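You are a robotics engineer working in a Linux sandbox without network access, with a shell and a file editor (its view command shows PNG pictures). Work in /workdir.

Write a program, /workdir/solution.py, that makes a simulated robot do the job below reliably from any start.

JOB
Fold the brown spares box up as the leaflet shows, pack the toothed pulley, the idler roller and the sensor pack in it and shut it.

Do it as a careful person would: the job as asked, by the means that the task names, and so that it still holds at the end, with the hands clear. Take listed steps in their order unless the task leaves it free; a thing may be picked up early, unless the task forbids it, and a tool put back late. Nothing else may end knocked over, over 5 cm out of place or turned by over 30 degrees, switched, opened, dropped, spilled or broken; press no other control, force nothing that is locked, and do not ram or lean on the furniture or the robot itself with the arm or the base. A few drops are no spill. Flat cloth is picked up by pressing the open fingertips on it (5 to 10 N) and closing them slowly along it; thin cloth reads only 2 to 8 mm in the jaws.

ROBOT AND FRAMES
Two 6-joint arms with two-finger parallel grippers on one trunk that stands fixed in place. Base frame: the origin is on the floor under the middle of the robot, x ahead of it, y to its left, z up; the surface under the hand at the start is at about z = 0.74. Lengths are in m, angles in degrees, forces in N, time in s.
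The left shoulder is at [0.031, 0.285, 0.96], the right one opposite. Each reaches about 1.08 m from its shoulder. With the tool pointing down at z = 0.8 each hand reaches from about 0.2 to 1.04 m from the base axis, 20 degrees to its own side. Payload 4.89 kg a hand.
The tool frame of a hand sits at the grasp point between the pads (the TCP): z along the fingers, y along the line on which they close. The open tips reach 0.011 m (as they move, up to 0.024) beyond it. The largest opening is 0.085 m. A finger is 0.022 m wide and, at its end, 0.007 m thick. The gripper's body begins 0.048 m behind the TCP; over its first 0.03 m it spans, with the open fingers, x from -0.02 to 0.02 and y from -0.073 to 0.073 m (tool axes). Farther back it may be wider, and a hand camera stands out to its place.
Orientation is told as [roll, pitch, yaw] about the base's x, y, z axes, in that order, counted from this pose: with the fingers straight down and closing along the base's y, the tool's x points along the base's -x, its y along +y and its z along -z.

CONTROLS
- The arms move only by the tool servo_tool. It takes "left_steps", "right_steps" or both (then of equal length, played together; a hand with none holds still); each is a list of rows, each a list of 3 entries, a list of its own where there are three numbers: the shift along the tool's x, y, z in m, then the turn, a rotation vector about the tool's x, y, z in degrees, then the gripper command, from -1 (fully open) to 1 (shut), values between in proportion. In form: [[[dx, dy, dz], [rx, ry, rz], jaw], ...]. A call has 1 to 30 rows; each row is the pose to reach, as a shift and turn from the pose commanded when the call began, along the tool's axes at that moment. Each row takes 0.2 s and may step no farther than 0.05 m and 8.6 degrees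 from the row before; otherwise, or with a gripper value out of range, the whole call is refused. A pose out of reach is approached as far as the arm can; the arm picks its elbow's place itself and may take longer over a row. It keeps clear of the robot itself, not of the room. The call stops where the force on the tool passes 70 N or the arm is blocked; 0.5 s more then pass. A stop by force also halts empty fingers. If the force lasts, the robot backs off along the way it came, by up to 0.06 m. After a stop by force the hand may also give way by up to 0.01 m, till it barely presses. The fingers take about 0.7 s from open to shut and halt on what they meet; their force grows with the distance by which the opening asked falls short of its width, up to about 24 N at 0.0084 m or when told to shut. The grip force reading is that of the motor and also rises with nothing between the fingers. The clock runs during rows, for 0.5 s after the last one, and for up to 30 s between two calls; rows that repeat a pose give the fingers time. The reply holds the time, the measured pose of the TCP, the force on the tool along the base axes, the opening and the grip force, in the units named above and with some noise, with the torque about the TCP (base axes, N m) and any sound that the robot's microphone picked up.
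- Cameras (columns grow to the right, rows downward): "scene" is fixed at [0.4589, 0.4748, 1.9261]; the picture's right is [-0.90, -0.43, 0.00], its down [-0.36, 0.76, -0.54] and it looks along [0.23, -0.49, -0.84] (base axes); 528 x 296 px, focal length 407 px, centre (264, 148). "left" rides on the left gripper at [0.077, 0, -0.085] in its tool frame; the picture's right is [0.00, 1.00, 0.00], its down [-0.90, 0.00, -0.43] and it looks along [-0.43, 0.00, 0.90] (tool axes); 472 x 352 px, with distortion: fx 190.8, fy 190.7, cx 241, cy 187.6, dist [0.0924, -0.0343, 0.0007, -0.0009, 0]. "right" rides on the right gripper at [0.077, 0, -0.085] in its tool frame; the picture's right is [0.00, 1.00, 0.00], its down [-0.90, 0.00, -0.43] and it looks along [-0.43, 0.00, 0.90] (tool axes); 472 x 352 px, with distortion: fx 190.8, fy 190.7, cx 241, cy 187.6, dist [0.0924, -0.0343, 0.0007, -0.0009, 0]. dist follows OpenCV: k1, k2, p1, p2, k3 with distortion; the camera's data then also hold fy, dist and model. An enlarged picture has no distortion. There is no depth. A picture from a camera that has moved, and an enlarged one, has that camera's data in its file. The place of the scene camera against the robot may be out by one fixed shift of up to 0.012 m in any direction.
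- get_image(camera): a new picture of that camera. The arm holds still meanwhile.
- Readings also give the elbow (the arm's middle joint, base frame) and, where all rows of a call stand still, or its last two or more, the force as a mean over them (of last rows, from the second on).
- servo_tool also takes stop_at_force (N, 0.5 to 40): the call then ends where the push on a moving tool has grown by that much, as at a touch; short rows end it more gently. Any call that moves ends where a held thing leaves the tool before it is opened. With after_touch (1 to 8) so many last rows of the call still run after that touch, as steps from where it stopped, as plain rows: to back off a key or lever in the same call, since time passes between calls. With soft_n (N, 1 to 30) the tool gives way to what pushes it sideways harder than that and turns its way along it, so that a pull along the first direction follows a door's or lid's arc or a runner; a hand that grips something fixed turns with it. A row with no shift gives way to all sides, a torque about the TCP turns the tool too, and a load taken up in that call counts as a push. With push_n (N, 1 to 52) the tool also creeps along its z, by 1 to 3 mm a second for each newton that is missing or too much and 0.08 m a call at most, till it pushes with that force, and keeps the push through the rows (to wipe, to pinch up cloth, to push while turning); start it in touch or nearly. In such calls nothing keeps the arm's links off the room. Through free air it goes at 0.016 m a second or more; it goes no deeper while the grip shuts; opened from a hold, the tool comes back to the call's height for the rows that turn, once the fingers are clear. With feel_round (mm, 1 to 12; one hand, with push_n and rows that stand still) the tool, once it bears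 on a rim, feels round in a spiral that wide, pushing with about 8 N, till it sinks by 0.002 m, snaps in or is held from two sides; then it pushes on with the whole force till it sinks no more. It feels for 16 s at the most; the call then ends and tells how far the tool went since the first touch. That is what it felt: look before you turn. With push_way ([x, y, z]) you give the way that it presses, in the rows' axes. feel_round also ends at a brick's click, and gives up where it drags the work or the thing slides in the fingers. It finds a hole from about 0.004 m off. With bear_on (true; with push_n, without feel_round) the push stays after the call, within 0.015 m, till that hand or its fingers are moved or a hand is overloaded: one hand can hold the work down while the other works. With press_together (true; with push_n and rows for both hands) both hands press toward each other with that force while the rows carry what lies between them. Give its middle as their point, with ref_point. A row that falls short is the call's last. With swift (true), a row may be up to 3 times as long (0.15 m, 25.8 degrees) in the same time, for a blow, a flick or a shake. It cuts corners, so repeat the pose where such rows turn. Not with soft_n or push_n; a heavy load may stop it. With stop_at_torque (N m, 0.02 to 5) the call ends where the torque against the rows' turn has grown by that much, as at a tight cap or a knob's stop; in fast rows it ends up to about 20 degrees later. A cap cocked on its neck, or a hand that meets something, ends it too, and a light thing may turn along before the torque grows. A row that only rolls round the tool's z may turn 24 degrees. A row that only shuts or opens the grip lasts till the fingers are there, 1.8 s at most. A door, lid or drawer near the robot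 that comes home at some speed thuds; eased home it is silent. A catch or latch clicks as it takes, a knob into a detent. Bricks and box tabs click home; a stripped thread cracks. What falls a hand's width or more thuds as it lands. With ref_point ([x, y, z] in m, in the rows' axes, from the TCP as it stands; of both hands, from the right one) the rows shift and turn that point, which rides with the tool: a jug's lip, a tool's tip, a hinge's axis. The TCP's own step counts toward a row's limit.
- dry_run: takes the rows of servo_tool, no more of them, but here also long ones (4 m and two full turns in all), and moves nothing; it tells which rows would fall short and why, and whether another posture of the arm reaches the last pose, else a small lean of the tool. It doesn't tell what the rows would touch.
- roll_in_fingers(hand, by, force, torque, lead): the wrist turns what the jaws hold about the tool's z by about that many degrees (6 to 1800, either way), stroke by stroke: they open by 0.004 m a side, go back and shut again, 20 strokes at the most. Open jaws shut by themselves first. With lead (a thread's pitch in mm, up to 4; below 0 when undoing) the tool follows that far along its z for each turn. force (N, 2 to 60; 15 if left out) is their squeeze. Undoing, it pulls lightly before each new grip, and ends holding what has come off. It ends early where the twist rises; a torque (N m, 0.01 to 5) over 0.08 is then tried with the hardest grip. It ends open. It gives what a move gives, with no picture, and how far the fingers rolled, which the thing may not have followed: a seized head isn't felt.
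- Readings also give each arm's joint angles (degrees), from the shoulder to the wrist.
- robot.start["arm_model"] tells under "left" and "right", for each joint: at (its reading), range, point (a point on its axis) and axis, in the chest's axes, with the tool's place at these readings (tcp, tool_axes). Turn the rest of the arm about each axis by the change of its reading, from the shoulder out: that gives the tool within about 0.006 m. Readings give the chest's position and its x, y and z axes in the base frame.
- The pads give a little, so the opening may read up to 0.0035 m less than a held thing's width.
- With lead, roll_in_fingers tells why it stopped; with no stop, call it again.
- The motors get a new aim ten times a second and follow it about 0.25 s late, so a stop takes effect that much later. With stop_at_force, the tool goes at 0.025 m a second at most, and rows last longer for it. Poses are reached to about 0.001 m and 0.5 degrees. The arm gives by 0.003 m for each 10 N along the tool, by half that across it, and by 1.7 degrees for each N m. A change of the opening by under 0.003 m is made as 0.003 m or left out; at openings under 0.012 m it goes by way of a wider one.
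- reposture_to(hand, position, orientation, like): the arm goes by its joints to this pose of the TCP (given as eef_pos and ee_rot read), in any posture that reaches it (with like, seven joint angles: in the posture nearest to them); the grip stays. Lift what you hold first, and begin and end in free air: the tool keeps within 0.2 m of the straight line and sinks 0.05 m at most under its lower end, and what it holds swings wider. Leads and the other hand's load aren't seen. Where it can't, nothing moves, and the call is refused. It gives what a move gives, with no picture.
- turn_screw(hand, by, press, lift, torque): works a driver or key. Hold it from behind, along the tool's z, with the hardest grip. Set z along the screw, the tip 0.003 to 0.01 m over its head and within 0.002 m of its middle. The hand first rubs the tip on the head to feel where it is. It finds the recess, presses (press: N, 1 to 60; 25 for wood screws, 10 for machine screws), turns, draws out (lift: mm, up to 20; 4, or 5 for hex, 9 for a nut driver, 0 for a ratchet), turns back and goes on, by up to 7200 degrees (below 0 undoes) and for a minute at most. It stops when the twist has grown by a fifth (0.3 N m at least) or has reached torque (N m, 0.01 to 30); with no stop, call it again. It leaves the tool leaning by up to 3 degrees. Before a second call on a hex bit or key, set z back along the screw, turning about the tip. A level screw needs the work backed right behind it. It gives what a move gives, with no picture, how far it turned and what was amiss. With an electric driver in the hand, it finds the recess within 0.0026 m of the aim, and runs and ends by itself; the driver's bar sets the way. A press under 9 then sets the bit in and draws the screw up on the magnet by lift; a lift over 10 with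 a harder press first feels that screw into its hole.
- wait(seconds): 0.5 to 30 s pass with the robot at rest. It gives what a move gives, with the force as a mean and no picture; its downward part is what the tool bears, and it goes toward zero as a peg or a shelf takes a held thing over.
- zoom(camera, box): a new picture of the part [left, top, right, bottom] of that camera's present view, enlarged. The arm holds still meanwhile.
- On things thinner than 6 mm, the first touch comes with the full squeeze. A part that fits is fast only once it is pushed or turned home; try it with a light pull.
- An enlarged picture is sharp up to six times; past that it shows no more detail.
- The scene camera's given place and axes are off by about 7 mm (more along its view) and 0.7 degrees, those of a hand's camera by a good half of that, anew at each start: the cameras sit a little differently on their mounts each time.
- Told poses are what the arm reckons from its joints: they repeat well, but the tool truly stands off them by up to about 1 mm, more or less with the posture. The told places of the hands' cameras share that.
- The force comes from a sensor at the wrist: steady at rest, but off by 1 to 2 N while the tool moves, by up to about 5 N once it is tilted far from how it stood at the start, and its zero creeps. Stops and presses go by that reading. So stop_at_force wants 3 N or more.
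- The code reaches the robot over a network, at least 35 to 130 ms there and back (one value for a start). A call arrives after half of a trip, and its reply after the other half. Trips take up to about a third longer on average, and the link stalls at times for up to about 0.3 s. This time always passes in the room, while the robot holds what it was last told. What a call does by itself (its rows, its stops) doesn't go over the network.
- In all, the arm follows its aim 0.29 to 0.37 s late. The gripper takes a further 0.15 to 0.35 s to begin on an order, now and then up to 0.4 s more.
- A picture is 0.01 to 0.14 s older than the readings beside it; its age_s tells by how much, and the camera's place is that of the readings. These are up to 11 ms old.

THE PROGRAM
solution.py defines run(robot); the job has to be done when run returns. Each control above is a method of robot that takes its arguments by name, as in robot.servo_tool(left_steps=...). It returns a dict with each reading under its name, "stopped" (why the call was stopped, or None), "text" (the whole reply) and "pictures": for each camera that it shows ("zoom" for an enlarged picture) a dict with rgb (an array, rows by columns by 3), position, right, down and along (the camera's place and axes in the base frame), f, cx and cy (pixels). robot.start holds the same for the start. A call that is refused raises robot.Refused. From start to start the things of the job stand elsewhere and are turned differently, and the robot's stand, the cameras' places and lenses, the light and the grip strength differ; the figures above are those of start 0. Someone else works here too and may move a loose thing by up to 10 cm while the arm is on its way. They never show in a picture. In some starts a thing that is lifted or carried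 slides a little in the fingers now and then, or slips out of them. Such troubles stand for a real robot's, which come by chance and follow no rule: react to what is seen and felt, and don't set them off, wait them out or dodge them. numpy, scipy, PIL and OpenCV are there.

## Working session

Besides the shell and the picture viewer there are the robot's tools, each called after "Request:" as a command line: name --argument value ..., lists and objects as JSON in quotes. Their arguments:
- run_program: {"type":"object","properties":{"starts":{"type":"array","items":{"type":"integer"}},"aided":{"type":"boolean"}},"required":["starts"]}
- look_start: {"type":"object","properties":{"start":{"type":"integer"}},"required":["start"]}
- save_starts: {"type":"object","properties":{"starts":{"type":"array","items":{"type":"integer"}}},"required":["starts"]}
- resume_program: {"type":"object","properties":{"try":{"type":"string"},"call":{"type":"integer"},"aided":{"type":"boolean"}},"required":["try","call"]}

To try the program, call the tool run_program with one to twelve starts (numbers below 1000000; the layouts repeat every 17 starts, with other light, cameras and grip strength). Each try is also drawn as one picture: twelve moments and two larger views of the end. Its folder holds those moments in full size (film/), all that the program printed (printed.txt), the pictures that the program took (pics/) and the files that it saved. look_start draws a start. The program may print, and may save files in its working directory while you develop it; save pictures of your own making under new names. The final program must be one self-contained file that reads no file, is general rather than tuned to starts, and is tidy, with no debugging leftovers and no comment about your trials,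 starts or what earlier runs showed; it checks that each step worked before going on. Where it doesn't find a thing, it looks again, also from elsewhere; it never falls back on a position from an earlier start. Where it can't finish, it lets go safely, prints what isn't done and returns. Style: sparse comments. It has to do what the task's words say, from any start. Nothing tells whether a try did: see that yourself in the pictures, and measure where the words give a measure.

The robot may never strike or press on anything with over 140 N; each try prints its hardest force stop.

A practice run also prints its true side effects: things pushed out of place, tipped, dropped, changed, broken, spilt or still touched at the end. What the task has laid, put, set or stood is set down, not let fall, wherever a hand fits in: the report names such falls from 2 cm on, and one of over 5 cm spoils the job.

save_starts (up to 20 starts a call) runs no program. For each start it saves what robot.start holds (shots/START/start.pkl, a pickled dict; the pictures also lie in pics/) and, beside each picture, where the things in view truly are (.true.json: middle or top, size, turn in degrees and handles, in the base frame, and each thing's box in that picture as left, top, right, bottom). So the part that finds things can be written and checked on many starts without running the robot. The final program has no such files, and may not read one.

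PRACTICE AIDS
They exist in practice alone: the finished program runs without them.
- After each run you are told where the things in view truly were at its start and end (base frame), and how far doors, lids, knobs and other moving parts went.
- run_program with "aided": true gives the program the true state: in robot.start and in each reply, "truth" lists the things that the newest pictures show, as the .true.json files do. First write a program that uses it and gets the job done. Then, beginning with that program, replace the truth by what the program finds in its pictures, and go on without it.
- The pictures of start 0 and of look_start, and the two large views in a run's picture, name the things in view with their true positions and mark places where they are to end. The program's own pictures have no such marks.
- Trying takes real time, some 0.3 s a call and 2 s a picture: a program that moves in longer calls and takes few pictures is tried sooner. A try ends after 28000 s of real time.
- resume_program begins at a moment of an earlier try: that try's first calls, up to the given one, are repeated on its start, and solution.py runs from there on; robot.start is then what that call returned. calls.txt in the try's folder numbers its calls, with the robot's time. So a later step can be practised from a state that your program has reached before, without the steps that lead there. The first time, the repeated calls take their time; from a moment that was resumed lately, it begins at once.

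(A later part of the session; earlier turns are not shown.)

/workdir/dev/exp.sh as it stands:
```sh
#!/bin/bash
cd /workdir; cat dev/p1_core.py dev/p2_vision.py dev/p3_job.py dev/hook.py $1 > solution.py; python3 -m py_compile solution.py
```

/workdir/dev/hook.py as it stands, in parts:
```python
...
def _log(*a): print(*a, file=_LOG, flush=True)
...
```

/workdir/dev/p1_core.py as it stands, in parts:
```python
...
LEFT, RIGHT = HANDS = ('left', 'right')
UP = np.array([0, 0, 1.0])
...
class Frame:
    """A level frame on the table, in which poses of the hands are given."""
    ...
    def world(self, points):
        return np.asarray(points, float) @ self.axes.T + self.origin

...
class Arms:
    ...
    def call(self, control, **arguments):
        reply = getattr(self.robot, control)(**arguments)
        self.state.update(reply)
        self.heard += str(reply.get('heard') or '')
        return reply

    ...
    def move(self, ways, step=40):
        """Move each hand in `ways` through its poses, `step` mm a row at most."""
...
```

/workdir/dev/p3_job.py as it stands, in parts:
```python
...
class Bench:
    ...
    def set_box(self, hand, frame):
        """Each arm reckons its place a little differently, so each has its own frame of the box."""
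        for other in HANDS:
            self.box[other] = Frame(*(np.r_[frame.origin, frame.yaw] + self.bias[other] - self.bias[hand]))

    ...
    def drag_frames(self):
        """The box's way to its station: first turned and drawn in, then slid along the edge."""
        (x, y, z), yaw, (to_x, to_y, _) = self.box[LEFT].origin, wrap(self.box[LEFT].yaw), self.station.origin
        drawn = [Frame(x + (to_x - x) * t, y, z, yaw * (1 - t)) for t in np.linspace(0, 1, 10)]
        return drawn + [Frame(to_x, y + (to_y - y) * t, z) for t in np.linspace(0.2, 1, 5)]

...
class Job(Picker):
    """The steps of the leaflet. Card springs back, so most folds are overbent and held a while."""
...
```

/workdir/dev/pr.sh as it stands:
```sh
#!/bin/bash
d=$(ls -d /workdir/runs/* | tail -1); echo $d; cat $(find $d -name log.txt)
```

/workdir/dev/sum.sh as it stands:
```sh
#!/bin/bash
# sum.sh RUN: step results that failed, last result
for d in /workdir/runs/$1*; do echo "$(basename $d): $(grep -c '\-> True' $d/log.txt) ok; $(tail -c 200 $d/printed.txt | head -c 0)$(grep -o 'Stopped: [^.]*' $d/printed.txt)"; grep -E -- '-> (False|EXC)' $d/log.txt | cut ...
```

Request:
run_program --starts '[0,13,1,8,5,14]' --aided true

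```text
start 0: the program ran to its end; ended at 825 s after 515 calls; force stops 1, the hardest at 70 N; side effects: none; picture: runs/046_start0/film.png
truly, at the start (base frame, m): brown spares box middle [0.749, -0.249, 0.741], turned 161.0 degrees; toothed pulley middle [0.946, 0.059, 0.75], turned -74.0 degrees; brown spares box inside top [0.748, -0.251, 0.743], turned 161.0 degrees; idler roller middle [0.764, 0.154, 0.75], turned 24.0 degrees; sensor pack middle [0.67, 0.048, 0.75], turned -47.0 degrees; brown spares box right back ear middle [0.6, -0.316, 0.741], turned to 0.0 degrees (shut 90.0, open 0.0); brown spares box right lid wing middle [0.572, -0.425, 0.741], turned to 0.0 degrees (shut 90.0, open 0.0); brown spares box right side middle [0.637, -0.21, 0.741], turned to 0.0 degrees (shut 90.0, open 0.0); brown spares box back wall middle [0.711, -0.356, 0.741], turned to -0.0 degrees (shut 90.0, open 0.0); brown spares box lid middle [0.675, -0.458, 0.741], turned to 0.0 degrees (shut 90.0, open 0.0); brown spares box right front ear middle [0.675, -0.104, 0.741], turned to -0.0 degrees (shut 90.0, open 0.0); brown spares box lid flap middle [0.641, -0.555, 0.741], turned to 0.0 degrees (shut 90.0, open 0.0); brown spares box left back ear middle [0.822, -0.394, 0.741], turned to 0.0 degrees (shut 90.0, open 0.0); brown spares box left lid wing middle [0.775, -0.497, 0.741], turned to 0.0 degrees (shut 90.0, open 0.0); brown spares box front wall middle [0.786, -0.142, 0.741], turned to -0.0 degrees (shut 90.0, open 0.0); brown spares box left side middle [0.86, -0.288, 0.741], turned to 0.0 degrees (shut 90.0, open 0.0)
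truly, at the end (base frame, m): brown spares box middle [0.688, -0.151, 0.742], turned 174.0 degrees; toothed pulley middle [0.847, 0.201, 0.75], turned -74.0 degrees; brown spares box inside top [0.687, -0.153, 0.743], turned 174.0 degrees; idler roller middle [0.764, 0.154, 0.75], turned 24.0 degrees; sensor pack middle [0.667, 0.156, 0.75], turned 0.0 degrees; brown spares box lid middle [0.665, -0.371, 0.741], turned to 0.0 degrees (shut 90.0, open 0.0); brown spares box lid flap middle [0.655, -0.474, 0.742], turned to 0.5 degrees (shut 90.0, open 0.0); brown spares box left lid wing middle [0.772, -0.385, 0.742], turned to 0.2 degrees (shut 90.0, open 0.0); brown spares box right lid wing middle [0.558, -0.364, 0.742], turned to 0.5 degrees (shut 90.0, open 0.0); brown spares box back wall middle [0.676, -0.264, 0.742], turned to -0.0 degrees (shut 90.0, open 0.0); brown spares box wall top middle [0.702, -0.009, 0.742], turned to -0.0 degrees (shut 90.0, open 0.0); brown spares box front wall middle [0.699, -0.038, 0.742], turned to 0.0 degrees (shut 90.0, open 0.0); brown spares box inner wall middle [0.705, 0.021, 0.742], turned to -0.0 degrees (shut 90.0, open 0.0); brown spares box right front ear middle [0.582, -0.027, 0.742], turned to -0.0 degrees (shut 90.0, open 0.0); brown spares box left back ear middle [0.794, -0.275, 0.742], turned to 0.3 degrees (shut 90.0, open 0.0); brown spares box right back ear middle [0.559, -0.251, 0.742], turned to 0.0 degrees (shut 90.0, open 0.0)
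truly, parts that move: brown spares box right back ear turns from 90 (shut) to 0 (open) degrees: 0 at the start, 0 to 0.1 on the way, 0 at the end; brown spares box right lid wing turns from 90 (shut) to 0 (open) degrees: 0 at the start, 0 to 0.6 on the way, 0.5 at the end; brown spares box right side turns from 90 (shut) to 0 (open) degrees: 0 at the start, 0 to 0.2 on the way, 0.1 at the end; brown spares box back wall turns from 90 (shut) to 0 (open) degrees: -0 at the start, -0 to -0 on the way, -0 at the end; brown spares box lid turns from 90 (shut) to 0 (open) degrees: 0 at the start, 0 to 0 on the way, 0 at the end; brown spares box right front ear turns from 90 (shut) to 0 (open) degrees: -0 at the start, -0 to -0 on the way, -0 at the end; brown spares box lid flap turns from 90 (shut) to 0 (open) degrees: 0 at the start, 0 to 0.7 on the way, 0.5 at the end; brown spares box left back ear turns from 90 (shut) to 0 (open) degrees: 0 at the start, 0 to 0.5 on the way, 0.3 at the end
Stopped: could not slide the blank within reach. Not done: find the blank; fold up the near side; fold up the far side; fold in the far back ear; fold in the near back ear; fold in the far front ear; fold in the near front ear; set the sides upright; fold up the front wall; lock the inner wall; fold up the near wing; fold up the far wing; fold up the flap; fold up the back wall; find the parts; pack the toothed pulley; pack the idler roller; pack the sensor pack; shut the lid

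start 13: the program ran to its end; ended at 734 s after 498 calls; force stops 0; side effects: none; picture: runs/046_start13/film.png
truly, at the start (base frame, m): brown spares box middle [0.825, -0.2, 0.741], turned 139.0 degrees; toothed pulley middle [0.872, 0.079, 0.75], turned 154.0 degrees; brown spares box inside top [0.824, -0.201, 0.743], turned 139.0 degrees; idler roller middle [0.759, 0.173, 0.75], turned 23.0 degrees; sensor pack middle [0.71, -0.012, 0.75], turned -33.0 degrees; brown spares box lid middle [0.68, -0.367, 0.741], turned to 0.0 degrees (shut 90.0, open 0.0); brown spares box lid flap middle [0.612, -0.445, 0.741], turned to 0.0 degrees (shut 90.0, open 0.0); brown spares box right lid wing middle [0.596, -0.299, 0.741], turned to 0.0 degrees (shut 90.0, open 0.0); brown spares box left lid wing middle [0.759, -0.44, 0.741], turned to 0.0 degrees (shut 90.0, open 0.0); brown spares box back wall middle [0.751, -0.286, 0.741], turned to -0.0 degrees (shut 90.0, open 0.0); brown spares box right back ear middle [0.662, -0.208, 0.741], turned to 0.0 degrees (shut 90.0, open 0.0); brown spares box left back ear middle [0.84, -0.362, 0.741], turned to 0.0 degrees (shut 90.0, open 0.0); brown spares box right side middle [0.736, -0.123, 0.741], turned to 0.0 degrees (shut 90.0, open 0.0); brown spares box left side middle [0.914, -0.277, 0.741], turned to -0.0 degrees (shut 90.0, open 0.0); brown spares box right front ear middle [0.809, -0.038, 0.741], turned to -0.0 degrees (shut 90.0, open 0.0); brown spares box front wall middle [0.899, -0.114, 0.741], turned to -0.0 degrees (shut 90.0, open 0.0)
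truly, at the end (base frame, m): brown spares box middle [0.73, -0.101, 0.742], turned 174.0 degrees; toothed pulley middle [0.871, 0.192, 0.75], turned 154.0 degrees; brown spares box inside top [0.73, -0.102, 0.743], turned 174.0 degrees; idler roller middle [0.759, 0.173, 0.75], turned 23.0 degrees; sensor pack middle [0.661, 0.207, 0.75], turned 0.0 degrees; brown spares box lid middle [0.708, -0.321, 0.741], turned to 0.0 degrees (shut 90.0, open 0.0); brown spares box lid flap middle [0.697, -0.424, 0.742], turned to 0.3 degrees (shut 90.0, open 0.0); brown spares box right lid wing middle [0.6, -0.313, 0.742], turned to 0.4 degrees (shut 90.0, open 0.0); brown spares box left lid wing middle [0.814, -0.335, 0.742], turned to 0.5 degrees (shut 90.0, open 0.0); brown spares box back wall middle [0.719, -0.213, 0.742], turned to -0.0 degrees (shut 90.0, open 0.0); brown spares box wall top middle [0.745, 0.042, 0.742], turned to -0.0 degrees (shut 90.0, open 0.0); brown spares box front wall middle [0.742, 0.012, 0.742], turned to 0.0 degrees (shut 90.0, open 0.0); brown spares box inner wall middle [0.748, 0.071, 0.742], turned to -0.0 degrees (shut 90.0, open 0.0); brown spares box right front ear middle [0.624, 0.023, 0.742], turned to -0.0 degrees (shut 90.0, open 0.0); brown spares box right back ear middle [0.601, -0.201, 0.742], turned to 0.2 degrees (shut 90.0, open 0.0); brown spares box left back ear middle [0.836, -0.225, 0.742], turned to 0.2 degrees (shut 90.0, open 0.0)
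truly, parts that move: brown spares box lid turns from 90 (shut) to 0 (open) degrees: 0 at the start, 0 to 0 on the way, 0 at the end; brown spares box lid flap turns from 90 (shut) to 0 (open) degrees: 0 at the start, 0 to 0.4 on the way, 0.3 at the end; brown spares box right lid wing turns from 90 (shut) to 0 (open) degrees: 0 at the start, 0 to 0.4 on the way, 0.4 at the end; brown spares box left lid wing turns from 90 (shut) to 0 (open) degrees: 0 at the start, 0 to 0.6 on the way, 0.5 at the end; brown spares box back wall turns from 90 (shut) to 0 (open) degrees: -0 at the start, -0 to -0 on the way, -0 at the end; brown spares box right back ear turns from 90 (shut) to 0 (open) degrees: 0 at the start, 0 to 0.2 on the way, 0.2 at the end; brown spares box left back ear turns from 90 (shut) to 0 (open) degrees: 0 at the start, 0 to 0.2 on the way, 0.2 at the end; brown spares box right side turns from 90 (shut) to 0 (open) degrees: 0 at the start, 0 to 0.3 on the way, 0.2 at the end
Stopped: could not slide the blank within reach. Not done: find the blank; fold up the near side; fold up the far side; fold in the far back ear; fold in the near back ear; fold in the far front ear; fold in the near front ear; set the sides upright; fold up the front wall; lock the inner wall; fold up the near wing; fold up the far wing; fold up the flap; fold up the back wall; find the parts; pack the toothed pulley; pack the idler roller; pack the sensor pack; shut the lid

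start 1: the program ran to its end; ended at 533 s after 333 calls; force stops 0; side effects: none; picture: runs/046_start1/film.png
truly, at the start (base frame, m): brown spares box middle [0.782, -0.113, 0.741], turned -160.0 degrees; toothed pulley middle [0.779, 0.28, 0.75], turned -109.0 degrees; brown spares box inside top [0.783, -0.115, 0.743], turned -160.0 degrees; idler roller middle [0.74, 0.136, 0.75], turned -16.0 degrees; sensor pack middle [0.861, 0.224, 0.75], turned -174.0 degrees; brown spares box right side middle [0.671, -0.154, 0.741], turned to 0.0 degrees (shut 90.0, open 0.0); brown spares box right back ear middle [0.71, -0.26, 0.741], turned to 0.0 degrees (shut 90.0, open 0.0); brown spares box right front ear middle [0.632, -0.049, 0.741], turned to -0.0 degrees (shut 90.0, open 0.0); brown spares box right lid wing middle [0.759, -0.361, 0.741], turned to 0.0 degrees (shut 90.0, open 0.0); brown spares box inner wall middle [0.722, 0.048, 0.741], turned to -0.0 degrees (shut 90.0, open 0.0); brown spares box back wall middle [0.821, -0.22, 0.741], turned to -0.0 degrees (shut 90.0, open 0.0); brown spares box wall top middle [0.732, 0.021, 0.741], turned to -0.0 degrees (shut 90.0, open 0.0); brown spares box front wall middle [0.743, -0.007, 0.741], turned to -0.0 degrees (shut 90.0, open 0.0); brown spares box lid middle [0.859, -0.321, 0.741], turned to 0.0 degrees (shut 90.0, open 0.0)
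truly, at the end (base frame, m): brown spares box middle [0.706, -0.111, 0.741], turned -177.0 degrees; toothed pulley middle [0.779, 0.28, 0.75], turned -109.0 degrees; brown spares box inside top [0.706, -0.113, 0.743], turned -177.0 degrees; idler roller middle [0.729, 0.195, 0.75], turned -18.0 degrees; sensor pack middle [0.861, 0.224, 0.75], turned -174.0 degrees; brown spares box left front ear middle [0.802, 0.006, 0.766], turned to -12.5 degrees (shut 90.0, open 0.0); brown spares box left back ear middle [0.778, -0.191, 0.773], turned to 89.2 degrees (shut 90.0, open 0.0); brown spares box right back ear middle [0.644, -0.199, 0.772], turned to 89.3 degrees (shut 90.0, open 0.0); brown spares box left side middle [0.802, -0.106, 0.768], turned to 78.4 degrees (shut 90.0, open 0.0); brown spares box back wall middle [0.712, -0.225, 0.741], turned to 0.0 degrees (shut 90.0, open 0.0); brown spares box right side middle [0.61, -0.117, 0.768], turned to 80.8 degrees (shut 90.0, open 0.0); brown spares box front wall middle [0.699, 0.002, 0.742], turned to 0.1 degrees (shut 90.0, open 0.0); brown spares box wall top middle [0.698, 0.032, 0.742], turned to 0.0 degrees (shut 90.0, open 0.0); brown spares box inner wall middle [0.696, 0.061, 0.742], turned to -0.0 degrees (shut 90.0, open 0.0); brown spares box lid middle [0.718, -0.332, 0.741], turned to -0.0 degrees (shut 90.0, open 0.0); brown spares box right lid wing middle [0.611, -0.342, 0.742], turned to 0.3 degrees (shut 90.0, open 0.0)
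truly, parts that move: brown spares box right side turns from 90 (shut) to 0 (open) degrees: 0 at the start, 0 to 151.7 on the way, 80.8 at the end; brown spares box right back ear turns from 90 (shut) to 0 (open) degrees: 0 at the start, -47.7 to 153.2 on the way, 89.3 at the end; brown spares box right front ear turns from 90 (shut) to 0 (open) degrees: -0 at the start, -47.8 to -0 on the way, -23.7 at the end; brown spares box right lid wing turns from 90 (shut) to 0 (open) degrees: 0 at the start, 0 to 0.4 on the way, 0.3 at the end; brown spares box inner wall turns from 90 (shut) to 0 (open) degrees: -0 at the start, -0 to -0 on the way, -0 at the end; brown spares box back wall turns from 90 (shut) to 0 (open) degrees: -0 at the start, -0 to 0.2 on the way, 0 at the end; brown spares box wall top turns from 90 (shut) to 0 (open) degrees: -0 at the start, -0 to -0 on the way, 0 at the end; brown spares box front wall turns from 90 (shut) to 0 (open) degrees: -0 at the start, -0 to 0.1 on the way, 0.1 at the end
Stopped: could not fold in the far front ear. Not done: fold in the far front ear; fold in the near front ear; set the sides upright; fold up the front wall; lock the inner wall; fold up the near wing; fold up the far wing; fold up the flap; fold up the back wall; find the parts; pack the toothed pulley; pack the idler roller; pack the sensor pack; shut the lid

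start 8: the program ran to its end; ended at 695 s after 432 calls; force stops 0; side effects: none; picture: runs/046_start8/film.png
truly, at the start (base frame, m): brown spares box middle [0.766, -0.095, 0.741], turned 172.0 degrees; toothed pulley middle [0.721, 0.228, 0.75], turned -111.0 degrees; brown spares box inside top [0.766, -0.096, 0.743], turned 172.0 degrees; idler roller middle [1.003, 0.289, 0.75], turned 66.0 degrees; sensor pack middle [0.89, 0.188, 0.75], turned 37.0 degrees; brown spares box right back ear middle [0.634, -0.19, 0.741], turned to 0.0 degrees (shut 90.0, open 0.0); brown spares box right side middle [0.649, -0.079, 0.741], turned to 0.0 degrees (shut 90.0, open 0.0); brown spares box right lid wing middle [0.629, -0.303, 0.741], turned to 0.0 degrees (shut 90.0, open 0.0); brown spares box back wall middle [0.751, -0.207, 0.741], turned to -0.0 degrees (shut 90.0, open 0.0); brown spares box lid middle [0.736, -0.314, 0.741], turned to 0.0 degrees (shut 90.0, open 0.0); brown spares box right front ear middle [0.665, 0.033, 0.741], turned to -0.0 degrees (shut 90.0, open 0.0); brown spares box front wall middle [0.782, 0.018, 0.741], turned to -0.0 degrees (shut 90.0, open 0.0); brown spares box left back ear middle [0.868, -0.222, 0.741], turned to 0.0 degrees (shut 90.0, open 0.0); brown spares box inner wall middle [0.79, 0.076, 0.741], turned to -0.0 degrees (shut 90.0, open 0.0); brown spares box wall top middle [0.786, 0.047, 0.741], turned to -0.0 degrees (shut 90.0, open 0.0); brown spares box left side middle [0.883, -0.111, 0.741], turned to 0.0 degrees (shut 90.0, open 0.0)
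truly, at the end (base frame, m): brown spares box middle [0.721, -0.089, 0.741], turned 178.0 degrees; toothed pulley middle [0.721, 0.228, 0.75], turned -111.0 degrees; brown spares box inside top [0.721, -0.091, 0.743], turned 178.0 degrees; sensor pack middle [0.833, 0.22, 0.75], turned 0.0 degrees; brown spares box lid middle [0.712, -0.31, 0.741], turned to -0.0 degrees (shut 90.0, open 0.0); brown spares box lid flap middle [0.708, -0.413, 0.742], turned to 0.1 degrees (shut 90.0, open 0.0); brown spares box right lid wing middle [0.605, -0.309, 0.742], turned to 0.1 degrees (shut 90.0, open 0.0); brown spares box left lid wing middle [0.82, -0.318, 0.742], turned to 0.1 degrees (shut 90.0, open 0.0); brown spares box back wall middle [0.717, -0.202, 0.741], turned to 0.0 degrees (shut 90.0, open 0.0); brown spares box wall top middle [0.727, 0.054, 0.742], turned to -0.0 degrees (shut 90.0, open 0.0); brown spares box front wall middle [0.726, 0.024, 0.742], turned to 0.0 degrees (shut 90.0, open 0.0); brown spares box inner wall middle [0.728, 0.084, 0.742], turned to -0.0 degrees (shut 90.0, open 0.0); brown spares box right front ear middle [0.608, 0.028, 0.742], turned to 0.0 degrees (shut 90.0, open 0.0); brown spares box right back ear middle [0.599, -0.196, 0.742], turned to 0.0 degrees (shut 90.0, open 0.0); brown spares box left back ear middle [0.835, -0.206, 0.742], turned to 0.0 degrees (shut 90.0, open 0.0); brown spares box left front ear middle [0.844, 0.019, 0.742], turned to 0.0 degrees (shut 90.0, open 0.0)
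truly, parts that move: brown spares box right back ear turns from 90 (shut) to 0 (open) degrees: 0 at the start, 0 to 0 on the way, 0 at the end; brown spares box right side turns from 90 (shut) to 0 (open) degrees: 0 at the start, 0 to 0.1 on the way, 0 at the end; brown spares box right lid wing turns from 90 (shut) to 0 (open) degrees: 0 at the start, 0 to 0.2 on the way, 0.1 at the end; brown spares box back wall turns from 90 (shut) to 0 (open) degrees: -0 at the start, -0 to -0 on the way, 0 at the end; brown spares box lid turns from 90 (shut) to 0 (open) degrees: 0 at the start, 0 to 0 on the way, -0 at the end; brown spares box right front ear turns from 90 (shut) to 0 (open) degrees: -0 at the start, -0 to -0 on the way, 0 at the end; brown spares box front wall turns from 90 (shut) to 0 (open) degrees: -0 at the start, -0 to -0 on the way, 0 at the end; brown spares box left back ear turns from 90 (shut) to 0 (open) degrees: 0 at the start, 0 to 0 on the way, 0 at the end
Stopped: could not slide the blank within reach. Not done: find the blank; fold up the near side; fold up the far side; fold in the far back ear; fold in the near back ear; fold in the far front ear; fold in the near front ear; set the sides upright; fold up the front wall; lock the inner wall; fold up the near wing; fold up the far wing; fold up the flap; fold up the back wall; find the parts; pack the toothed pulley; pack the idler roller; pack the sensor pack; shut the lid

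start 5: the program ran to its end; ended at 694 s after 449 calls; force stops 0; side effects: none; picture: runs/046_start5/film.png
truly, at the start (base frame, m): brown spares box middle [0.552, -0.082, 0.741], turned 169.0 degrees; toothed pulley middle [0.521, 0.227, 0.75], turned -103.0 degrees; brown spares box inside top [0.552, -0.084, 0.743], turned 169.0 degrees; idler roller middle [0.607, 0.191, 0.75], turned 157.0 degrees; sensor pack middle [0.714, 0.12, 0.75], turned 50.0 degrees; brown spares box left back ear middle [0.646, -0.216, 0.741], turned to 0.0 degrees (shut 90.0, open 0.0); brown spares box left lid wing middle [0.614, -0.324, 0.741], turned to 0.0 degrees (shut 90.0, open 0.0); brown spares box back wall middle [0.53, -0.193, 0.741], turned to -0.0 degrees (shut 90.0, open 0.0); brown spares box left side middle [0.668, -0.105, 0.741], turned to 0.0 degrees (shut 90.0, open 0.0); brown spares box lid middle [0.509, -0.299, 0.741], turned to 0.0 degrees (shut 90.0, open 0.0); brown spares box inner wall middle [0.586, 0.087, 0.741], turned to -0.0 degrees (shut 90.0, open 0.0); brown spares box wall top middle [0.58, 0.058, 0.741], turned to -0.0 degrees (shut 90.0, open 0.0); brown spares box lid flap middle [0.489, -0.401, 0.741], turned to 0.0 degrees (shut 90.0, open 0.0); brown spares box right back ear middle [0.414, -0.17, 0.741], turned to 0.0 degrees (shut 90.0, open 0.0); brown spares box front wall middle [0.574, 0.029, 0.741], turned to -0.0 degrees (shut 90.0, open 0.0); brown spares box left front ear middle [0.69, 0.005, 0.741], turned to -0.0 degrees (shut 90.0, open 0.0)
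truly, at the end (base frame, m): brown spares box middle [0.528, -0.152, 0.742], turned 175.0 degrees; toothed pulley middle [0.521, 0.227, 0.75], turned -103.0 degrees; brown spares box inside top [0.528, -0.153, 0.743], turned 175.0 degrees; idler roller middle [0.607, 0.191, 0.75], turned 157.0 degrees; sensor pack middle [0.688, 0.252, 0.75], turned 0.0 degrees; brown spares box lid middle [0.507, -0.372, 0.741], turned to 0.0 degrees (shut 90.0, open 0.0); brown spares box lid flap middle [0.498, -0.475, 0.742], turned to 0.2 degrees (shut 90.0, open 0.0); brown spares box left lid wing middle [0.614, -0.385, 0.742], turned to 0.2 degrees (shut 90.0, open 0.0); brown spares box right lid wing middle [0.4, -0.365, 0.742], turned to 0.3 degrees (shut 90.0, open 0.0); brown spares box back wall middle [0.517, -0.264, 0.742], turned to -0.0 degrees (shut 90.0, open 0.0); brown spares box wall top middle [0.541, -0.009, 0.742], turned to -0.0 degrees (shut 90.0, open 0.0); brown spares box front wall middle [0.539, -0.039, 0.742], turned to 0.0 degrees (shut 90.0, open 0.0); brown spares box inner wall middle [0.544, 0.02, 0.742], turned to -0.0 degrees (shut 90.0, open 0.0); brown spares box right front ear middle [0.421, -0.029, 0.742], turned to -0.0 degrees (shut 90.0, open 0.0); brown spares box left back ear middle [0.635, -0.275, 0.742], turned to 0.0 degrees (shut 90.0, open 0.0); brown spares box right back ear middle [0.4, -0.253, 0.742], turned to 0.0 degrees (shut 90.0, open 0.0)
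truly, parts that move: brown spares box left back ear turns from 90 (shut) to 0 (open) degrees: 0 at the start, 0 to 0.1 on the way, 0 at the end; brown spares box left lid wing turns from 90 (shut) to 0 (open) degrees: 0 at the start, 0 to 0.2 on the way, 0.2 at the end; brown spares box back wall turns from 90 (shut) to 0 (open) degrees: -0 at the start, -0 to -0 on the way, -0 at the end; brown spares box left side turns from 90 (shut) to 0 (open) degrees: 0 at the start, 0 to 0.1 on the way, 0.1 at the end; brown spares box lid turns from 90 (shut) to 0 (open) degrees: 0 at the start, 0 to 0 on the way, 0 at the end; brown spares box inner wall turns from 90 (shut) to 0 (open) degrees: -0 at the start, -0 to -0 on the way, -0 at the end; brown spares box wall top turns from 90 (shut) to 0 (open) degrees: -0 at the start, -0 to -0 on the way, -0 at the end; brown spares box lid flap turns from 90 (shut) to 0 (open) degrees: 0 at the start, 0 to 0.2 on the way, 0.2 at the end
Stopped: could not slide the blank within reach. Not done: find the blank; fold up the near side; fold up the far side; fold in the far back ear; fold in the near back ear; fold in the far front ear; fold in the near front ear; set the sides upright; fold up the front wall; lock the inner wall; fold up the near wing; fold up the far wing; fold up the flap; fold up the back wall; find the parts; pack the toothed pulley; pack the idler roller; pack the sensor pack; shut the lid

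start 14: the program ran to its end; ended at 172 s after 120 calls; force stops 0; side effects: none; picture: runs/046_start14/film.png
truly, at the start (base frame, m): brown spares box middle [0.718, -0.161, 0.741], turned -172.0 degrees; toothed pulley middle [0.792, 0.236, 0.75], turned 114.0 degrees; brown spares box inside top [0.718, -0.163, 0.743], turned -172.0 degrees; idler roller middle [0.792, 0.08, 0.75], turned 80.0 degrees; sensor pack middle [0.978, 0.2, 0.75], turned 24.0 degrees; brown spares box right side middle [0.601, -0.177, 0.741], turned to 0.0 degrees (shut 90.0, open 0.0); brown spares box right front ear middle [0.586, -0.065, 0.741], turned to -0.0 degrees (shut 90.0, open 0.0); brown spares box right back ear middle [0.616, -0.288, 0.741], turned to 0.0 degrees (shut 90.0, open 0.0); brown spares box front wall middle [0.703, -0.049, 0.741], turned to -0.0 degrees (shut 90.0, open 0.0); brown spares box wall top middle [0.699, -0.019, 0.741], turned to -0.0 degrees (shut 90.0, open 0.0); brown spares box back wall middle [0.733, -0.273, 0.741], turned to -0.0 degrees (shut 90.0, open 0.0); brown spares box inner wall middle [0.695, 0.01, 0.741], turned to -0.0 degrees (shut 90.0, open 0.0); brown spares box right lid wing middle [0.641, -0.398, 0.741], turned to 0.0 degrees (shut 90.0, open 0.0)
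truly, at the end (base frame, m): brown spares box middle [0.667, -0.151, 0.742], turned -178.0 degrees; toothed pulley middle [0.792, 0.236, 0.75], turned 114.0 degrees; brown spares box inside top [0.667, -0.153, 0.743], turned -178.0 degrees; idler roller middle [0.799, 0.131, 0.75], turned 80.0 degrees; sensor pack middle [0.845, 0.325, 0.75], turned 0.0 degrees; brown spares box lid middle [0.674, -0.372, 0.741], turned to 0.0 degrees (shut 90.0, open 0.0); brown spares box back wall middle [0.67, -0.264, 0.742], turned to -0.0 degrees (shut 90.0, open 0.0); brown spares box left lid wing middle [0.781, -0.373, 0.742], turned to 0.2 degrees (shut 90.0, open 0.0); brown spares box left back ear middle [0.788, -0.26, 0.742], turned to 0.2 degrees (shut 90.0, open 0.0); brown spares box right lid wing middle [0.566, -0.379, 0.742], turned to 0.3 degrees (shut 90.0, open 0.0); brown spares box right back ear middle [0.552, -0.267, 0.742], turned to 0.2 degrees (shut 90.0, open 0.0); brown spares box lid flap middle [0.677, -0.476, 0.742], turned to 0.3 degrees (shut 90.0, open 0.0); brown spares box left side middle [0.785, -0.148, 0.742], turned to 0.1 degrees (shut 90.0, open 0.0); brown spares box right side middle [0.549, -0.155, 0.742], turned to 0.1 degrees (shut 90.0, open 0.0); brown spares box inner wall middle [0.662, 0.021, 0.742], turned to -0.0 degrees (shut 90.0, open 0.0); brown spares box wall top middle [0.663, -0.008, 0.741], turned to 0.0 degrees (shut 90.0, open 0.0)
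truly, parts that move: brown spares box right side turns from 90 (shut) to 0 (open) degrees: 0 at the start, 0 to 0.1 on the way, 0.1 at the end; brown spares box right front ear turns from 90 (shut) to 0 (open) degrees: -0 at the start, -0 to -0 on the way, 0 at the end; brown spares box right back ear turns from 90 (shut) to 0 (open) degrees: 0 at the start, 0 to 0.2 on the way, 0.2 at the end; brown spares box front wall turns from 90 (shut) to 0 (open) degrees: -0 at the start, -0 to -0 on the way, 0 at the end; brown spares box wall top turns from 90 (shut) to 0 (open) degrees: -0 at the start, -0 to -0 on the way, 0 at the end; brown spares box back wall turns from 90 (shut) to 0 (open) degrees: -0 at the start, -0 to -0 on the way, -0 at the end; brown spares box inner wall turns from 90 (shut) to 0 (open) degrees: -0 at the start, -0 to -0 on the way, -0 at the end; brown spares box right lid wing turns from 90 (shut) to 0 (open) degrees: 0 at the start, 0 to 0.3 on the way, 0.3 at the end
Stopped: the box was lost from sight. Not done: find the blank; fold up the near side; fold up the far side; fold in the far back ear; fold in the near back ear; fold in the far front ear; fold in the near front ear; set the sides upright; fold up the front wall; lock the inner wall; fold up the near wing; fold up the far wing; fold up the flap; fold up the back wall; find the parts; pack the toothed pulley; pack the idler roller; pack the sensor pack; shut the lid
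```

```bash
cd /workdir; dev/sum.sh 046
```

```text
046_start0: 0 ok; Stopped: could not slide the blank within reach
    == find the blank -> EXC Blocked('stopped in row 15 (right hand): the force on the tool passed its limit at 70 N (the readings are from after the stop); the commanded pos
    == find the blank -> EXC Failed('could not slide the blank within reach')
046_start1: 5 ok; Stopped: could not fold in the far front ear
    == fold in the far front ear -> EXC Blocked('a pose is out of reach')
    == fold in the far front ear -> EXC Blocked('a pose is out of reach')
    == fold in the far front ear -> EXC Blocked('a pose is out of reach')
046_start13: 0 ok; Stopped: could not slide the blank within reach
    == find the blank -> EXC Failed('could not slide the blank within reach')
046_start14: 0 ok; Stopped: the box was lost from sight
    == find the blank -> EXC Failed('the box was lost from sight')
046_start5: 0 ok; Stopped: could not slide the blank within reach
    == find the blank -> EXC Failed('could not slide the blank within reach')
046_start8: 0 ok; Stopped: could not slide the blank within reach
    == find the blank -> EXC Failed('could not slide the blank within reach')
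```

```bash
cd /workdir && grep -E 'drag:72[89]|STOP stopped in row 15 \(right hand\): the force on the tool passed' runs/046_start0/log.txt | sed -E 's/ +/ /g; s/<bring_to_station:[0-9]+//' | cut -c1-170 | head -14; echo;  grep -E 'drag:7(29|3[0-9])' runs/046_start5/log.txt | sed -E 's/ +/ /g; s/<bring_to_station:[0-9]+//' | cut -c1-170 | head -18; echo; tail -22 runs/046_start14/log.txt | cut -c1-150; echo; grep -B3 -m1 'short by' runs/046_start1/log.txt | cut -c1-400; grep -B4 -m1 'EXC' runs/046_start1/log.txt | cut -c1-400
```

```text
#79 122s drag:735 L[-101. 42.2 6.8] F[ 0.8 -0.1 1.2] g0 R[ -12.5 -205.1 3.4] F[ 0.7 -1.3 1.1] g0 box[-33.6 22.7] STOP stopped in row 15 (right hand): the force on the too

#53 79s drag:730 L[ 0.6 28.9 5.7] F[ 0.3 -0. 1.5] g0 STOP stopped in row 12 (left hand): the force on the tool changed 
#55 84s drag:730 R[ 1.4 -230. 3.4] F[ 0.3 -0.4 2.6] g0 STOP stopped in row 14 (right hand): the force on the tool change 
#56 84s drag:734 L[ 0.5 29. 5.1] F[-0.3 -2.7 14.9] g0 R[ 1.3 -229.8 2.8] F[ 1.5 -1. 17.3] g0 
#57 88s drag:735 L[-37. -44.2 5.3] F[-1. 6.5 15. ] g0 R[ 13.3 -298.9 2.5] F[-0.9 5.9 19.6] g0 box[ 5. -55.1] 
#58 89s drag:737 L[-37.6 -46.6 7.1] F[ 0.5 -0. 0.9] g0 R[ 13. -300.8 4.8] F[0.5 0.1 1.3] g0 box[ 5.3 -57. ] 
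#59 90s drag:737 L[-38.2 -46.3 18.3] F[ 0.4 -0.2 0.6] g0 R[ 13.4 -300.7 16.1] F[ 0.2 -0.2 0.8] g0 
#60 92s drag:737 L[-38.1 -46.4 108.2] F[ 0.5 -0.3 1. ] g0 R[ 13.1 -300.9 106. ] F[0.1 0. 1.4] g0 
#70 104s drag:730 L[ 0.5 29.5 5.8] F[0.5 0.2 2. ] g0 STOP stopped in row 11 (left hand): the force on the tool changed 
#72 109s drag:730 R[ -0.6 -229.6 3.3] F[ 0.5 -0.7 2.2] g0 STOP stopped in row 13 (right hand): the force on the tool change 
#73 110s drag:734 L[ 0.4 29.6 5.5] F[-0.1 0.3 14.1] g0 R[ -0.5 -229.6 2.8] F[-5.7 0.4 18.7] g0 
#74 114s drag:735 L[-42.7 13.2 5.3] F[-1.9 5.5 14.3] g0 R[ 1.2 -243.1 2.6] F[-1.4 7.1 19.8] g0 box[ -2.7 -12.1] 
#75 114s drag:737 L[-43.7 11.1 7.3] F[ 0.4 -0.2 0.8] g0 R[ 0.9 -245.3 4.5] F[-0. -0.4 0.7] g0 box[ -3.4 -14.2] 
#76 115s drag:737 L[-44. 11.2 18.3] F[0.1 0.4 0.5] g0 R[ 0.6 -245.1 16. ] F[ 0.1 -0.6 0.7] g0 
#77 117s drag:737 L[-44.1 11.4 108.4] F[0.2 0. 0.6] g0 R[ 0.5 -245.3 106.5] F[0.4 0.1 1. ] g0 
#87 130s drag:730 L[-0.6 29.9 5.8] F[ 0.2 -0.4 1.9] g0 STOP stopped in row 11 (left hand): the force on the tool changed 
#89 134s drag:730 R[ -0.6 -229.4 3.5] F[ 0.4 -0.2 3.3] g0 STOP stopped in row 13 (right hand): the force on the tool change 
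#90 135s drag:734 L[-0.6 29.8 5.4] F[-2.5 0.8 14.7] g0 R[ -0.5 -229.6 2.7] F[-4.9 3.9 19.3] g0 
#91 139s drag:735 L[-37.2 24.8 5.3] F[ 6. -1.5 12.9] g0 R[ -0.1 -231.7 2.9] F[-3.8 1.4 21.2] g0 box[-4.2 -2.3] 

#102 150s rise:607<feel_table:669 L[ -0.  110.9 110.4] F[ 0.   0.3 -0.7] g0   
#103 152s stand_by:611<gauge:678 L[-16.7 452.7 260.4] F[-0.1  0.  -0.5] g85   
#104 153s rise:607<look:691 R[ -10.4 -227.5  109.7] F[ 0.4  0.6 -0.1] g0   
#105 156s look:692<gauge:674 R[  -0.5 -120.2  169.3] F[ 0.5  0.8 -0.4] g85   
  fit_box NONE
  search_box [ 660.3 -140.5  740. ] 2 err[-6.4 10.8 -0.4]
  fit_box NONE
#108 159s look:692<gauge:674 R[  -0.1 -119.1  169.7] F[ 0.7  0.3 -0.5] g85   
  fit_box NONE
  search_box [ 660.3 -140.5  740. ] 2 err[-6.4 10.8 -0.4]
  fit_box NONE
#111 161s look:692<gauge:674 R[ -29.9 -150.3  229.4] F[ 1.   0.1 -0.9] g85   
  fit_box NONE
  search_box [ 660.3 -146.5  740. ] 2 err[-6.6  4.8 -0.4]
  fit_box NONE
#114 164s look:692<gauge:674 R[  19.8 -169.9  289.5] F[-0.1  0.6 -0.3] g85   
  fit_box NONE
  search_box [ 660.3 -146.5  740. ] 2 err[-6.6  4.8 -0.4]
  fit_box NONE
== find the blank -> EXC Failed('the box was lost from sight')
#117 168s back_off:791 L[-17.2 452.1 290.8] F[-0.3  0.4 -1.2] g85   
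#119 170s back_off:791 R[  19.5 -169.9  319.9] F[ 0.2  0.2 -0.8] g85   

#289 468s look:692<hold:751 L[ -0.9 140.7 170.4] F[-0.7 -1.2  0.8] g85   
#290 469s view:596<look:693 R[  0.3 -39.4   2.9] F[-0.9  1.4 42.5] g0   
  fit_box [711.8 -89.8 740.4] 3.2 err[0.9 1.1 0.2] NS=81/81 NF=-25/-24 NB=92/90 FS=79/78 FF=-13/-13 FB=92/90
#292 472s fold_ear:1111<act:1404 L[132.6 110.7  96.5] F[-1.  -0.6  0.3] g0   left hand out of reach, approached as far as the arm can: row 12 (row 12: joint 3 at its end (1 is at the shoulder); short by 0.008 m and 4.0 degrees)
#289 468s look:692<hold:751 L[ -0.9 140.7 170.4] F[-0.7 -1.2  0.8] g85   
#290 469s view:596<look:693 R[  0.3 -39.4   2.9] F[-0.9  1.4 42.5] g0   
  fit_box [711.8 -89.8 740.4] 3.2 err[0.9 1.1 0.2] NS=81/81 NF=-25/-24 NB=92/90 FS=79/78 FF=-13/-13 FB=92/90
#292 472s fold_ear:1111<act:1404 L[132.6 110.7  96.5] F[-1.  -0.6  0.3] g0   left hand out of reach, approached as far as the arm can: row 12 (row 12: joint 3 at its end (1 is at the shoulder); short by 0.008 m and 4.0 degrees)
== fold in the far front ear -> EXC Blocked('a pose is out of reach')
```

```bash
cd /workdir && sed -n '/^#77 /,/^#80 /p' runs/046_start0/log.txt | cut -c1-600; grep -E '^ *(8[0-9]|9[0-9]|10[0-9]) ' runs/046_start0/calls.txt | cut -c1-200 | sed -n 1,30p | awk '$0 ~ /1(1[5-9]|2[0-5])\./'; ls runs/046_start0/film
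```

```text
#77 117s drag:730<bring_to_station:976 R[  -1.6 -230.8    3.5] F[1.6 0.3 2. ] g0  STOP stopped in row 13 (right hand): the force on the tool change 
#78 118s drag:734<bring_to_station:976 L[ 0.1 29.6  6. ] F[-1.5  1.3 10.1] g0 R[  -1.5 -230.7    2.6] F[-5.2 -3.9 15.5] g0   
#79 122s drag:735<bring_to_station:976 L[-101.    42.2    6.8] F[ 0.8 -0.1  1.2] g0 R[ -12.5 -205.1    3.4] F[ 0.7 -1.3  1.1] g0 box[-33.6  22.7]  STOP stopped in row 15 (right hand): the force on the tool passed stops so far: 1, the hardest at 70 N
== find the blank -> EXC Blocked('stopped in row 15 (right hand): the force on the tool passed its limit at 70 N (the readings are from after the stop); the commanded pose is now the measured one')
#80 124s back_off:791<_attempt_logged:1409 L[-104.5   48.4   35.3] F[ 0.8  0.2 -0.5] g0 box[-33.3  21.8]   stops so far: 1, the hardest at 70 N
80 124.0 s servo_tool
81 125.1 s wait
00_0s.png
01_39s.png
02_63s.png
03_103s.png
04_147s.png
05_208s.png
06_257s.png
07_359s.png
08_495s.png
09_647s.png
10_718s.png
11_825s.png
```

```bash
cd /workdir && cat > /tmp/x.py <<'EOF'
def run(robot):
    j=Job(robot); a=j.arms; _JOB.append(j)
    for t in robot.start['truth']: _T[t['name']]=t
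    a.call('get_image',camera='right')
    j.set_box(LEFT,Frame(749.4,-249.5,740,-19)); j.station=Frame(666,-150,740); fr=j.drag_frames(); j.set_box(LEFT,j.table)
    spots={LEFT:(0,30,0),RIGHT:(0,-230,0)}
    for h in HANDS: a.aim[h]=a.aim[h]._replace(gap=0,place=a.aim[h].place-5.5*UP)
    ways={h:[a.aim[h]._replace(place=a.aim[h].place+f.world(spots[h])-fr[0].world(spots[h])) for f in fr] for h in HANDS}
    for k in range(0,15):
        try: a.move({h:w[k:k+1] for h,w in ways.items()},step=30)
        except Blocked: break
        _log(a.state['right_joint angles'],a.state['right_elbow'],a.state['right_ft_torque'])
    a.call('get_image',camera='right');a.call('get_image',camera='scene')
EOF
dev/exp.sh /tmp/x.py
```

```text
(no output)
```

Request:
resume_program --try "046_start0" --call 78 --aided true

```text
start 0: the program ran to its end; ended at 134 s after 18 calls; force stops 0; side effects: spares box is still touched; spares box lid is still touched; picture: runs/047_start0/film.png
truly, at the start (base frame, m): brown spares box middle [0.749, -0.249, 0.741], turned 161.0 degrees; toothed pulley middle [0.946, 0.059, 0.75], turned -74.0 degrees; brown spares box inside top [0.748, -0.251, 0.743], turned 161.0 degrees; idler roller middle [0.764, 0.154, 0.75], turned 24.0 degrees; sensor pack middle [0.67, 0.048, 0.75], turned -47.0 degrees; brown spares box right back ear middle [0.6, -0.316, 0.741], turned to 0.0 degrees (shut 90.0, open 0.0); brown spares box right lid wing middle [0.572, -0.425, 0.741], turned to 0.0 degrees (shut 90.0, open 0.0); brown spares box right side middle [0.637, -0.21, 0.741], turned to 0.0 degrees (shut 90.0, open 0.0); brown spares box back wall middle [0.711, -0.356, 0.741], turned to -0.0 degrees (shut 90.0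, open 0.0); brown spares box lid middle [0.675, -0.458, 0.741], turned to 0.0 degrees (shut 90.0, open 0.0); brown spares box right front ear middle [0.675, -0.104, 0.741], turned to -0.0 degrees (shut 90.0, open 0.0); brown spares box lid flap middle [0.641, -0.555, 0.741], turned to 0.0 degrees (shut 90.0, open 0.0); brown spares box left back ear middle [0.822, -0.394, 0.741], turned to 0.0 degrees (shut 90.0, open 0.0); brown spares box left lid wing middle [0.775, -0.497, 0.741], turned to 0.0 degrees (shut 90.0, open 0.0); brown spares box front wall middle [0.786, -0.142, 0.741], turned to -0.0 degrees (shut 90.0, open 0.0); brown spares box left side middle [0.86, -0.288, 0.741], turned to 0.0 degrees (shut 90.0, open 0.0)
truly, at the end (base frame, m): brown spares box middle [0.728, -0.177, 0.741], turned 165.0 degrees; toothed pulley middle [0.847, 0.201, 0.75], turned -74.0 degrees; brown spares box inside top [0.727, -0.179, 0.743], turned 165.0 degrees; idler roller middle [0.764, 0.154, 0.75], turned 24.0 degrees; sensor pack middle [0.667, 0.156, 0.75], turned 0.0 degrees; brown spares box lid middle [0.671, -0.391, 0.741], turned to 0.0 degrees (shut 90.0, open 0.0); brown spares box right side middle [0.613, -0.147, 0.742], turned to 0.2 degrees (shut 90.0, open 0.0); brown spares box right front ear middle [0.643, -0.038, 0.742], turned to 0.0 degrees (shut 90.0, open 0.0); brown spares box right lid wing middle [0.566, -0.367, 0.742], turned to 0.6 degrees (shut 90.0, open 0.0); brown spares box front wall middle [0.757, -0.068, 0.742], turned to 0.0 degrees (shut 90.0, open 0.0); brown spares box back wall middle [0.699, -0.287, 0.741], turned to -0.0 degrees (shut 90.0, open 0.0); brown spares box lid flap middle [0.644, -0.491, 0.742], turned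 to 0.4 degrees (shut 90.0, open 0.0); brown spares box left lid wing middle [0.774, -0.422, 0.742], turned to 0.4 degrees (shut 90.0, open 0.0); brown spares box wall top middle [0.764, -0.039, 0.742], turned to 0.0 degrees (shut 90.0, open 0.0); brown spares box inner wall middle [0.772, -0.011, 0.742], turned to 0.0 degrees (shut 90.0, open 0.0); brown spares box right back ear middle [0.585, -0.256, 0.742], turned to 0.1 degrees (shut 90.0, open 0.0)
truly, parts that move: brown spares box right back ear turns from 90 (shut) to 0 (open) degrees: 0 at the start, 0 to 0.1 on the way, 0.1 at the end; brown spares box right lid wing turns from 90 (shut) to 0 (open) degrees: 0 at the start, 0 to 0.6 on the way, 0.6 at the end; brown spares box right side turns from 90 (shut) to 0 (open) degrees: 0 at the start, 0 to 0.2 on the way, 0.2 at the end; brown spares box back wall turns from 90 (shut) to 0 (open) degrees: -0 at the start, -0 to -0 on the way, -0 at the end; brown spares box lid turns from 90 (shut) to 0 (open) degrees: 0 at the start, 0 to 0 on the way, 0 at the end; brown spares box right front ear turns from 90 (shut) to 0 (open) degrees: -0 at the start, -0 to -0 on the way, 0 at the end; brown spares box lid flap turns from 90 (shut) to 0 (open) degrees: 0 at the start, 0 to 0.4 on the way, 0.4 at the end; brown spares box left back ear turns from 90 (shut) to 0 (open) degrees: 0 at the start, 0 to 0 on the way, 0 at the end
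```

```bash
cd /workdir && dev/pr.sh | sed -E 's/ +/ /g' | cut -c1-150 | tail -16
```

```text
#9 127s L[ 689.5 -219. 6.3] F[ 5.7 -0.3 8.6] g0 R[ 667.1 -478. 2.6] F[ 1.2 4.8 13.9] g0 box[ 729. -253.] 
[-22.5, 35.2, 0.0, 103.9, 135.2, 80.3, -23.1] [0.2891, -0.507, 1.3071] [0.11, 0.25, 0.08]
#10 128s L[ 680. -219. 6.1] F[6.2 0.1 8.6] g0 R[ 666.5 -478.3 2.6] F[ 2.4 4.3 15.1] g0 box[ 727. -253.] 
[-22.5, 35.2, 0.0, 104.1, 135.5, 80.4, -23.1] [0.2891, -0.507, 1.3071] [0.11, 0.23, 0.09]
#11 129s L[ 669.1 -219.3 6.1] F[5.8 0.5 8.4] g0 R[ 666. -478.8 2.6] F[ 2.2 3.4 12.9] g0 box[ 725. -253.] 
[-22.6, 35.1, 0.0, 104.1, 135.4, 80.4, -23.1] [0.288, -0.5071, 1.3079] [0.06, 0.24, 0.08]
#12 130s L[ 666.3 -201.4 6.3] F[ 0.6 -3. 8.9] g0 R[ 665.2 -462.9 2.6] F[ 1. -7.7 12.6] g0 box[ 724. -240.] 
[-21.0, 34.8, 0.0, 104.9, 136.4, 80.9, -21.3] [0.289, -0.5002, 1.3091] [0.07, 0.21, 0.02]
#13 131s L[ 666.6 -181.4 6.4] F[ 0.3 -3.8 6.7] g0 R[ 665.7 -443. 2.7] F[ 0.5 -6.6 13.7] g0 box[ 725. -224.] 
[-19.1, 34.7, 0.0, 105.2, 136.8, 80.8, -19.4] [0.2909, -0.493, 1.31] [0.02, 0.22, 0.03]
#14 132s L[ 666.9 -161. 6.2] F[ 0.8 -3.2 8.9] g0 R[ 665.7 -422.6 2.6] F[ 0.1 -6.7 14.3] g0 box[ 726. -208.] 
[-17.3, 34.5, 0.0, 105.6, 137.4, 80.6, -17.6] [0.2922, -0.4848, 1.31] [-0.05, 0.16, 0.02]
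#15 133s L[ 666.3 -141.5 6.1] F[-0.7 -2.7 10. ] g0 R[ 665.7 -402.6 2.7] F[ 0.2 -6.3 14. ] g0 box[ 727. -193.] 
[-15.4, 34.5, 0.0, 105.9, 137.9, 80.6, -15.7] [0.2942, -0.4768, 1.31] [-0.19, 0.23, 0.07]
#16 134s L[ 666.6 -121.8 6.2] F[ 0.7 -3.9 10.2] g0 R[ 665.3 -383.1 2.7] F[-0.4 -7.1 14.6] g0 box[ 728. -178.] 
[-13.5, 34.4, 0.0, 106.1, 138.5, 80.6, -13.7] [0.2951, -0.469, 1.311] [0.0, 0.16, 0.01]
```

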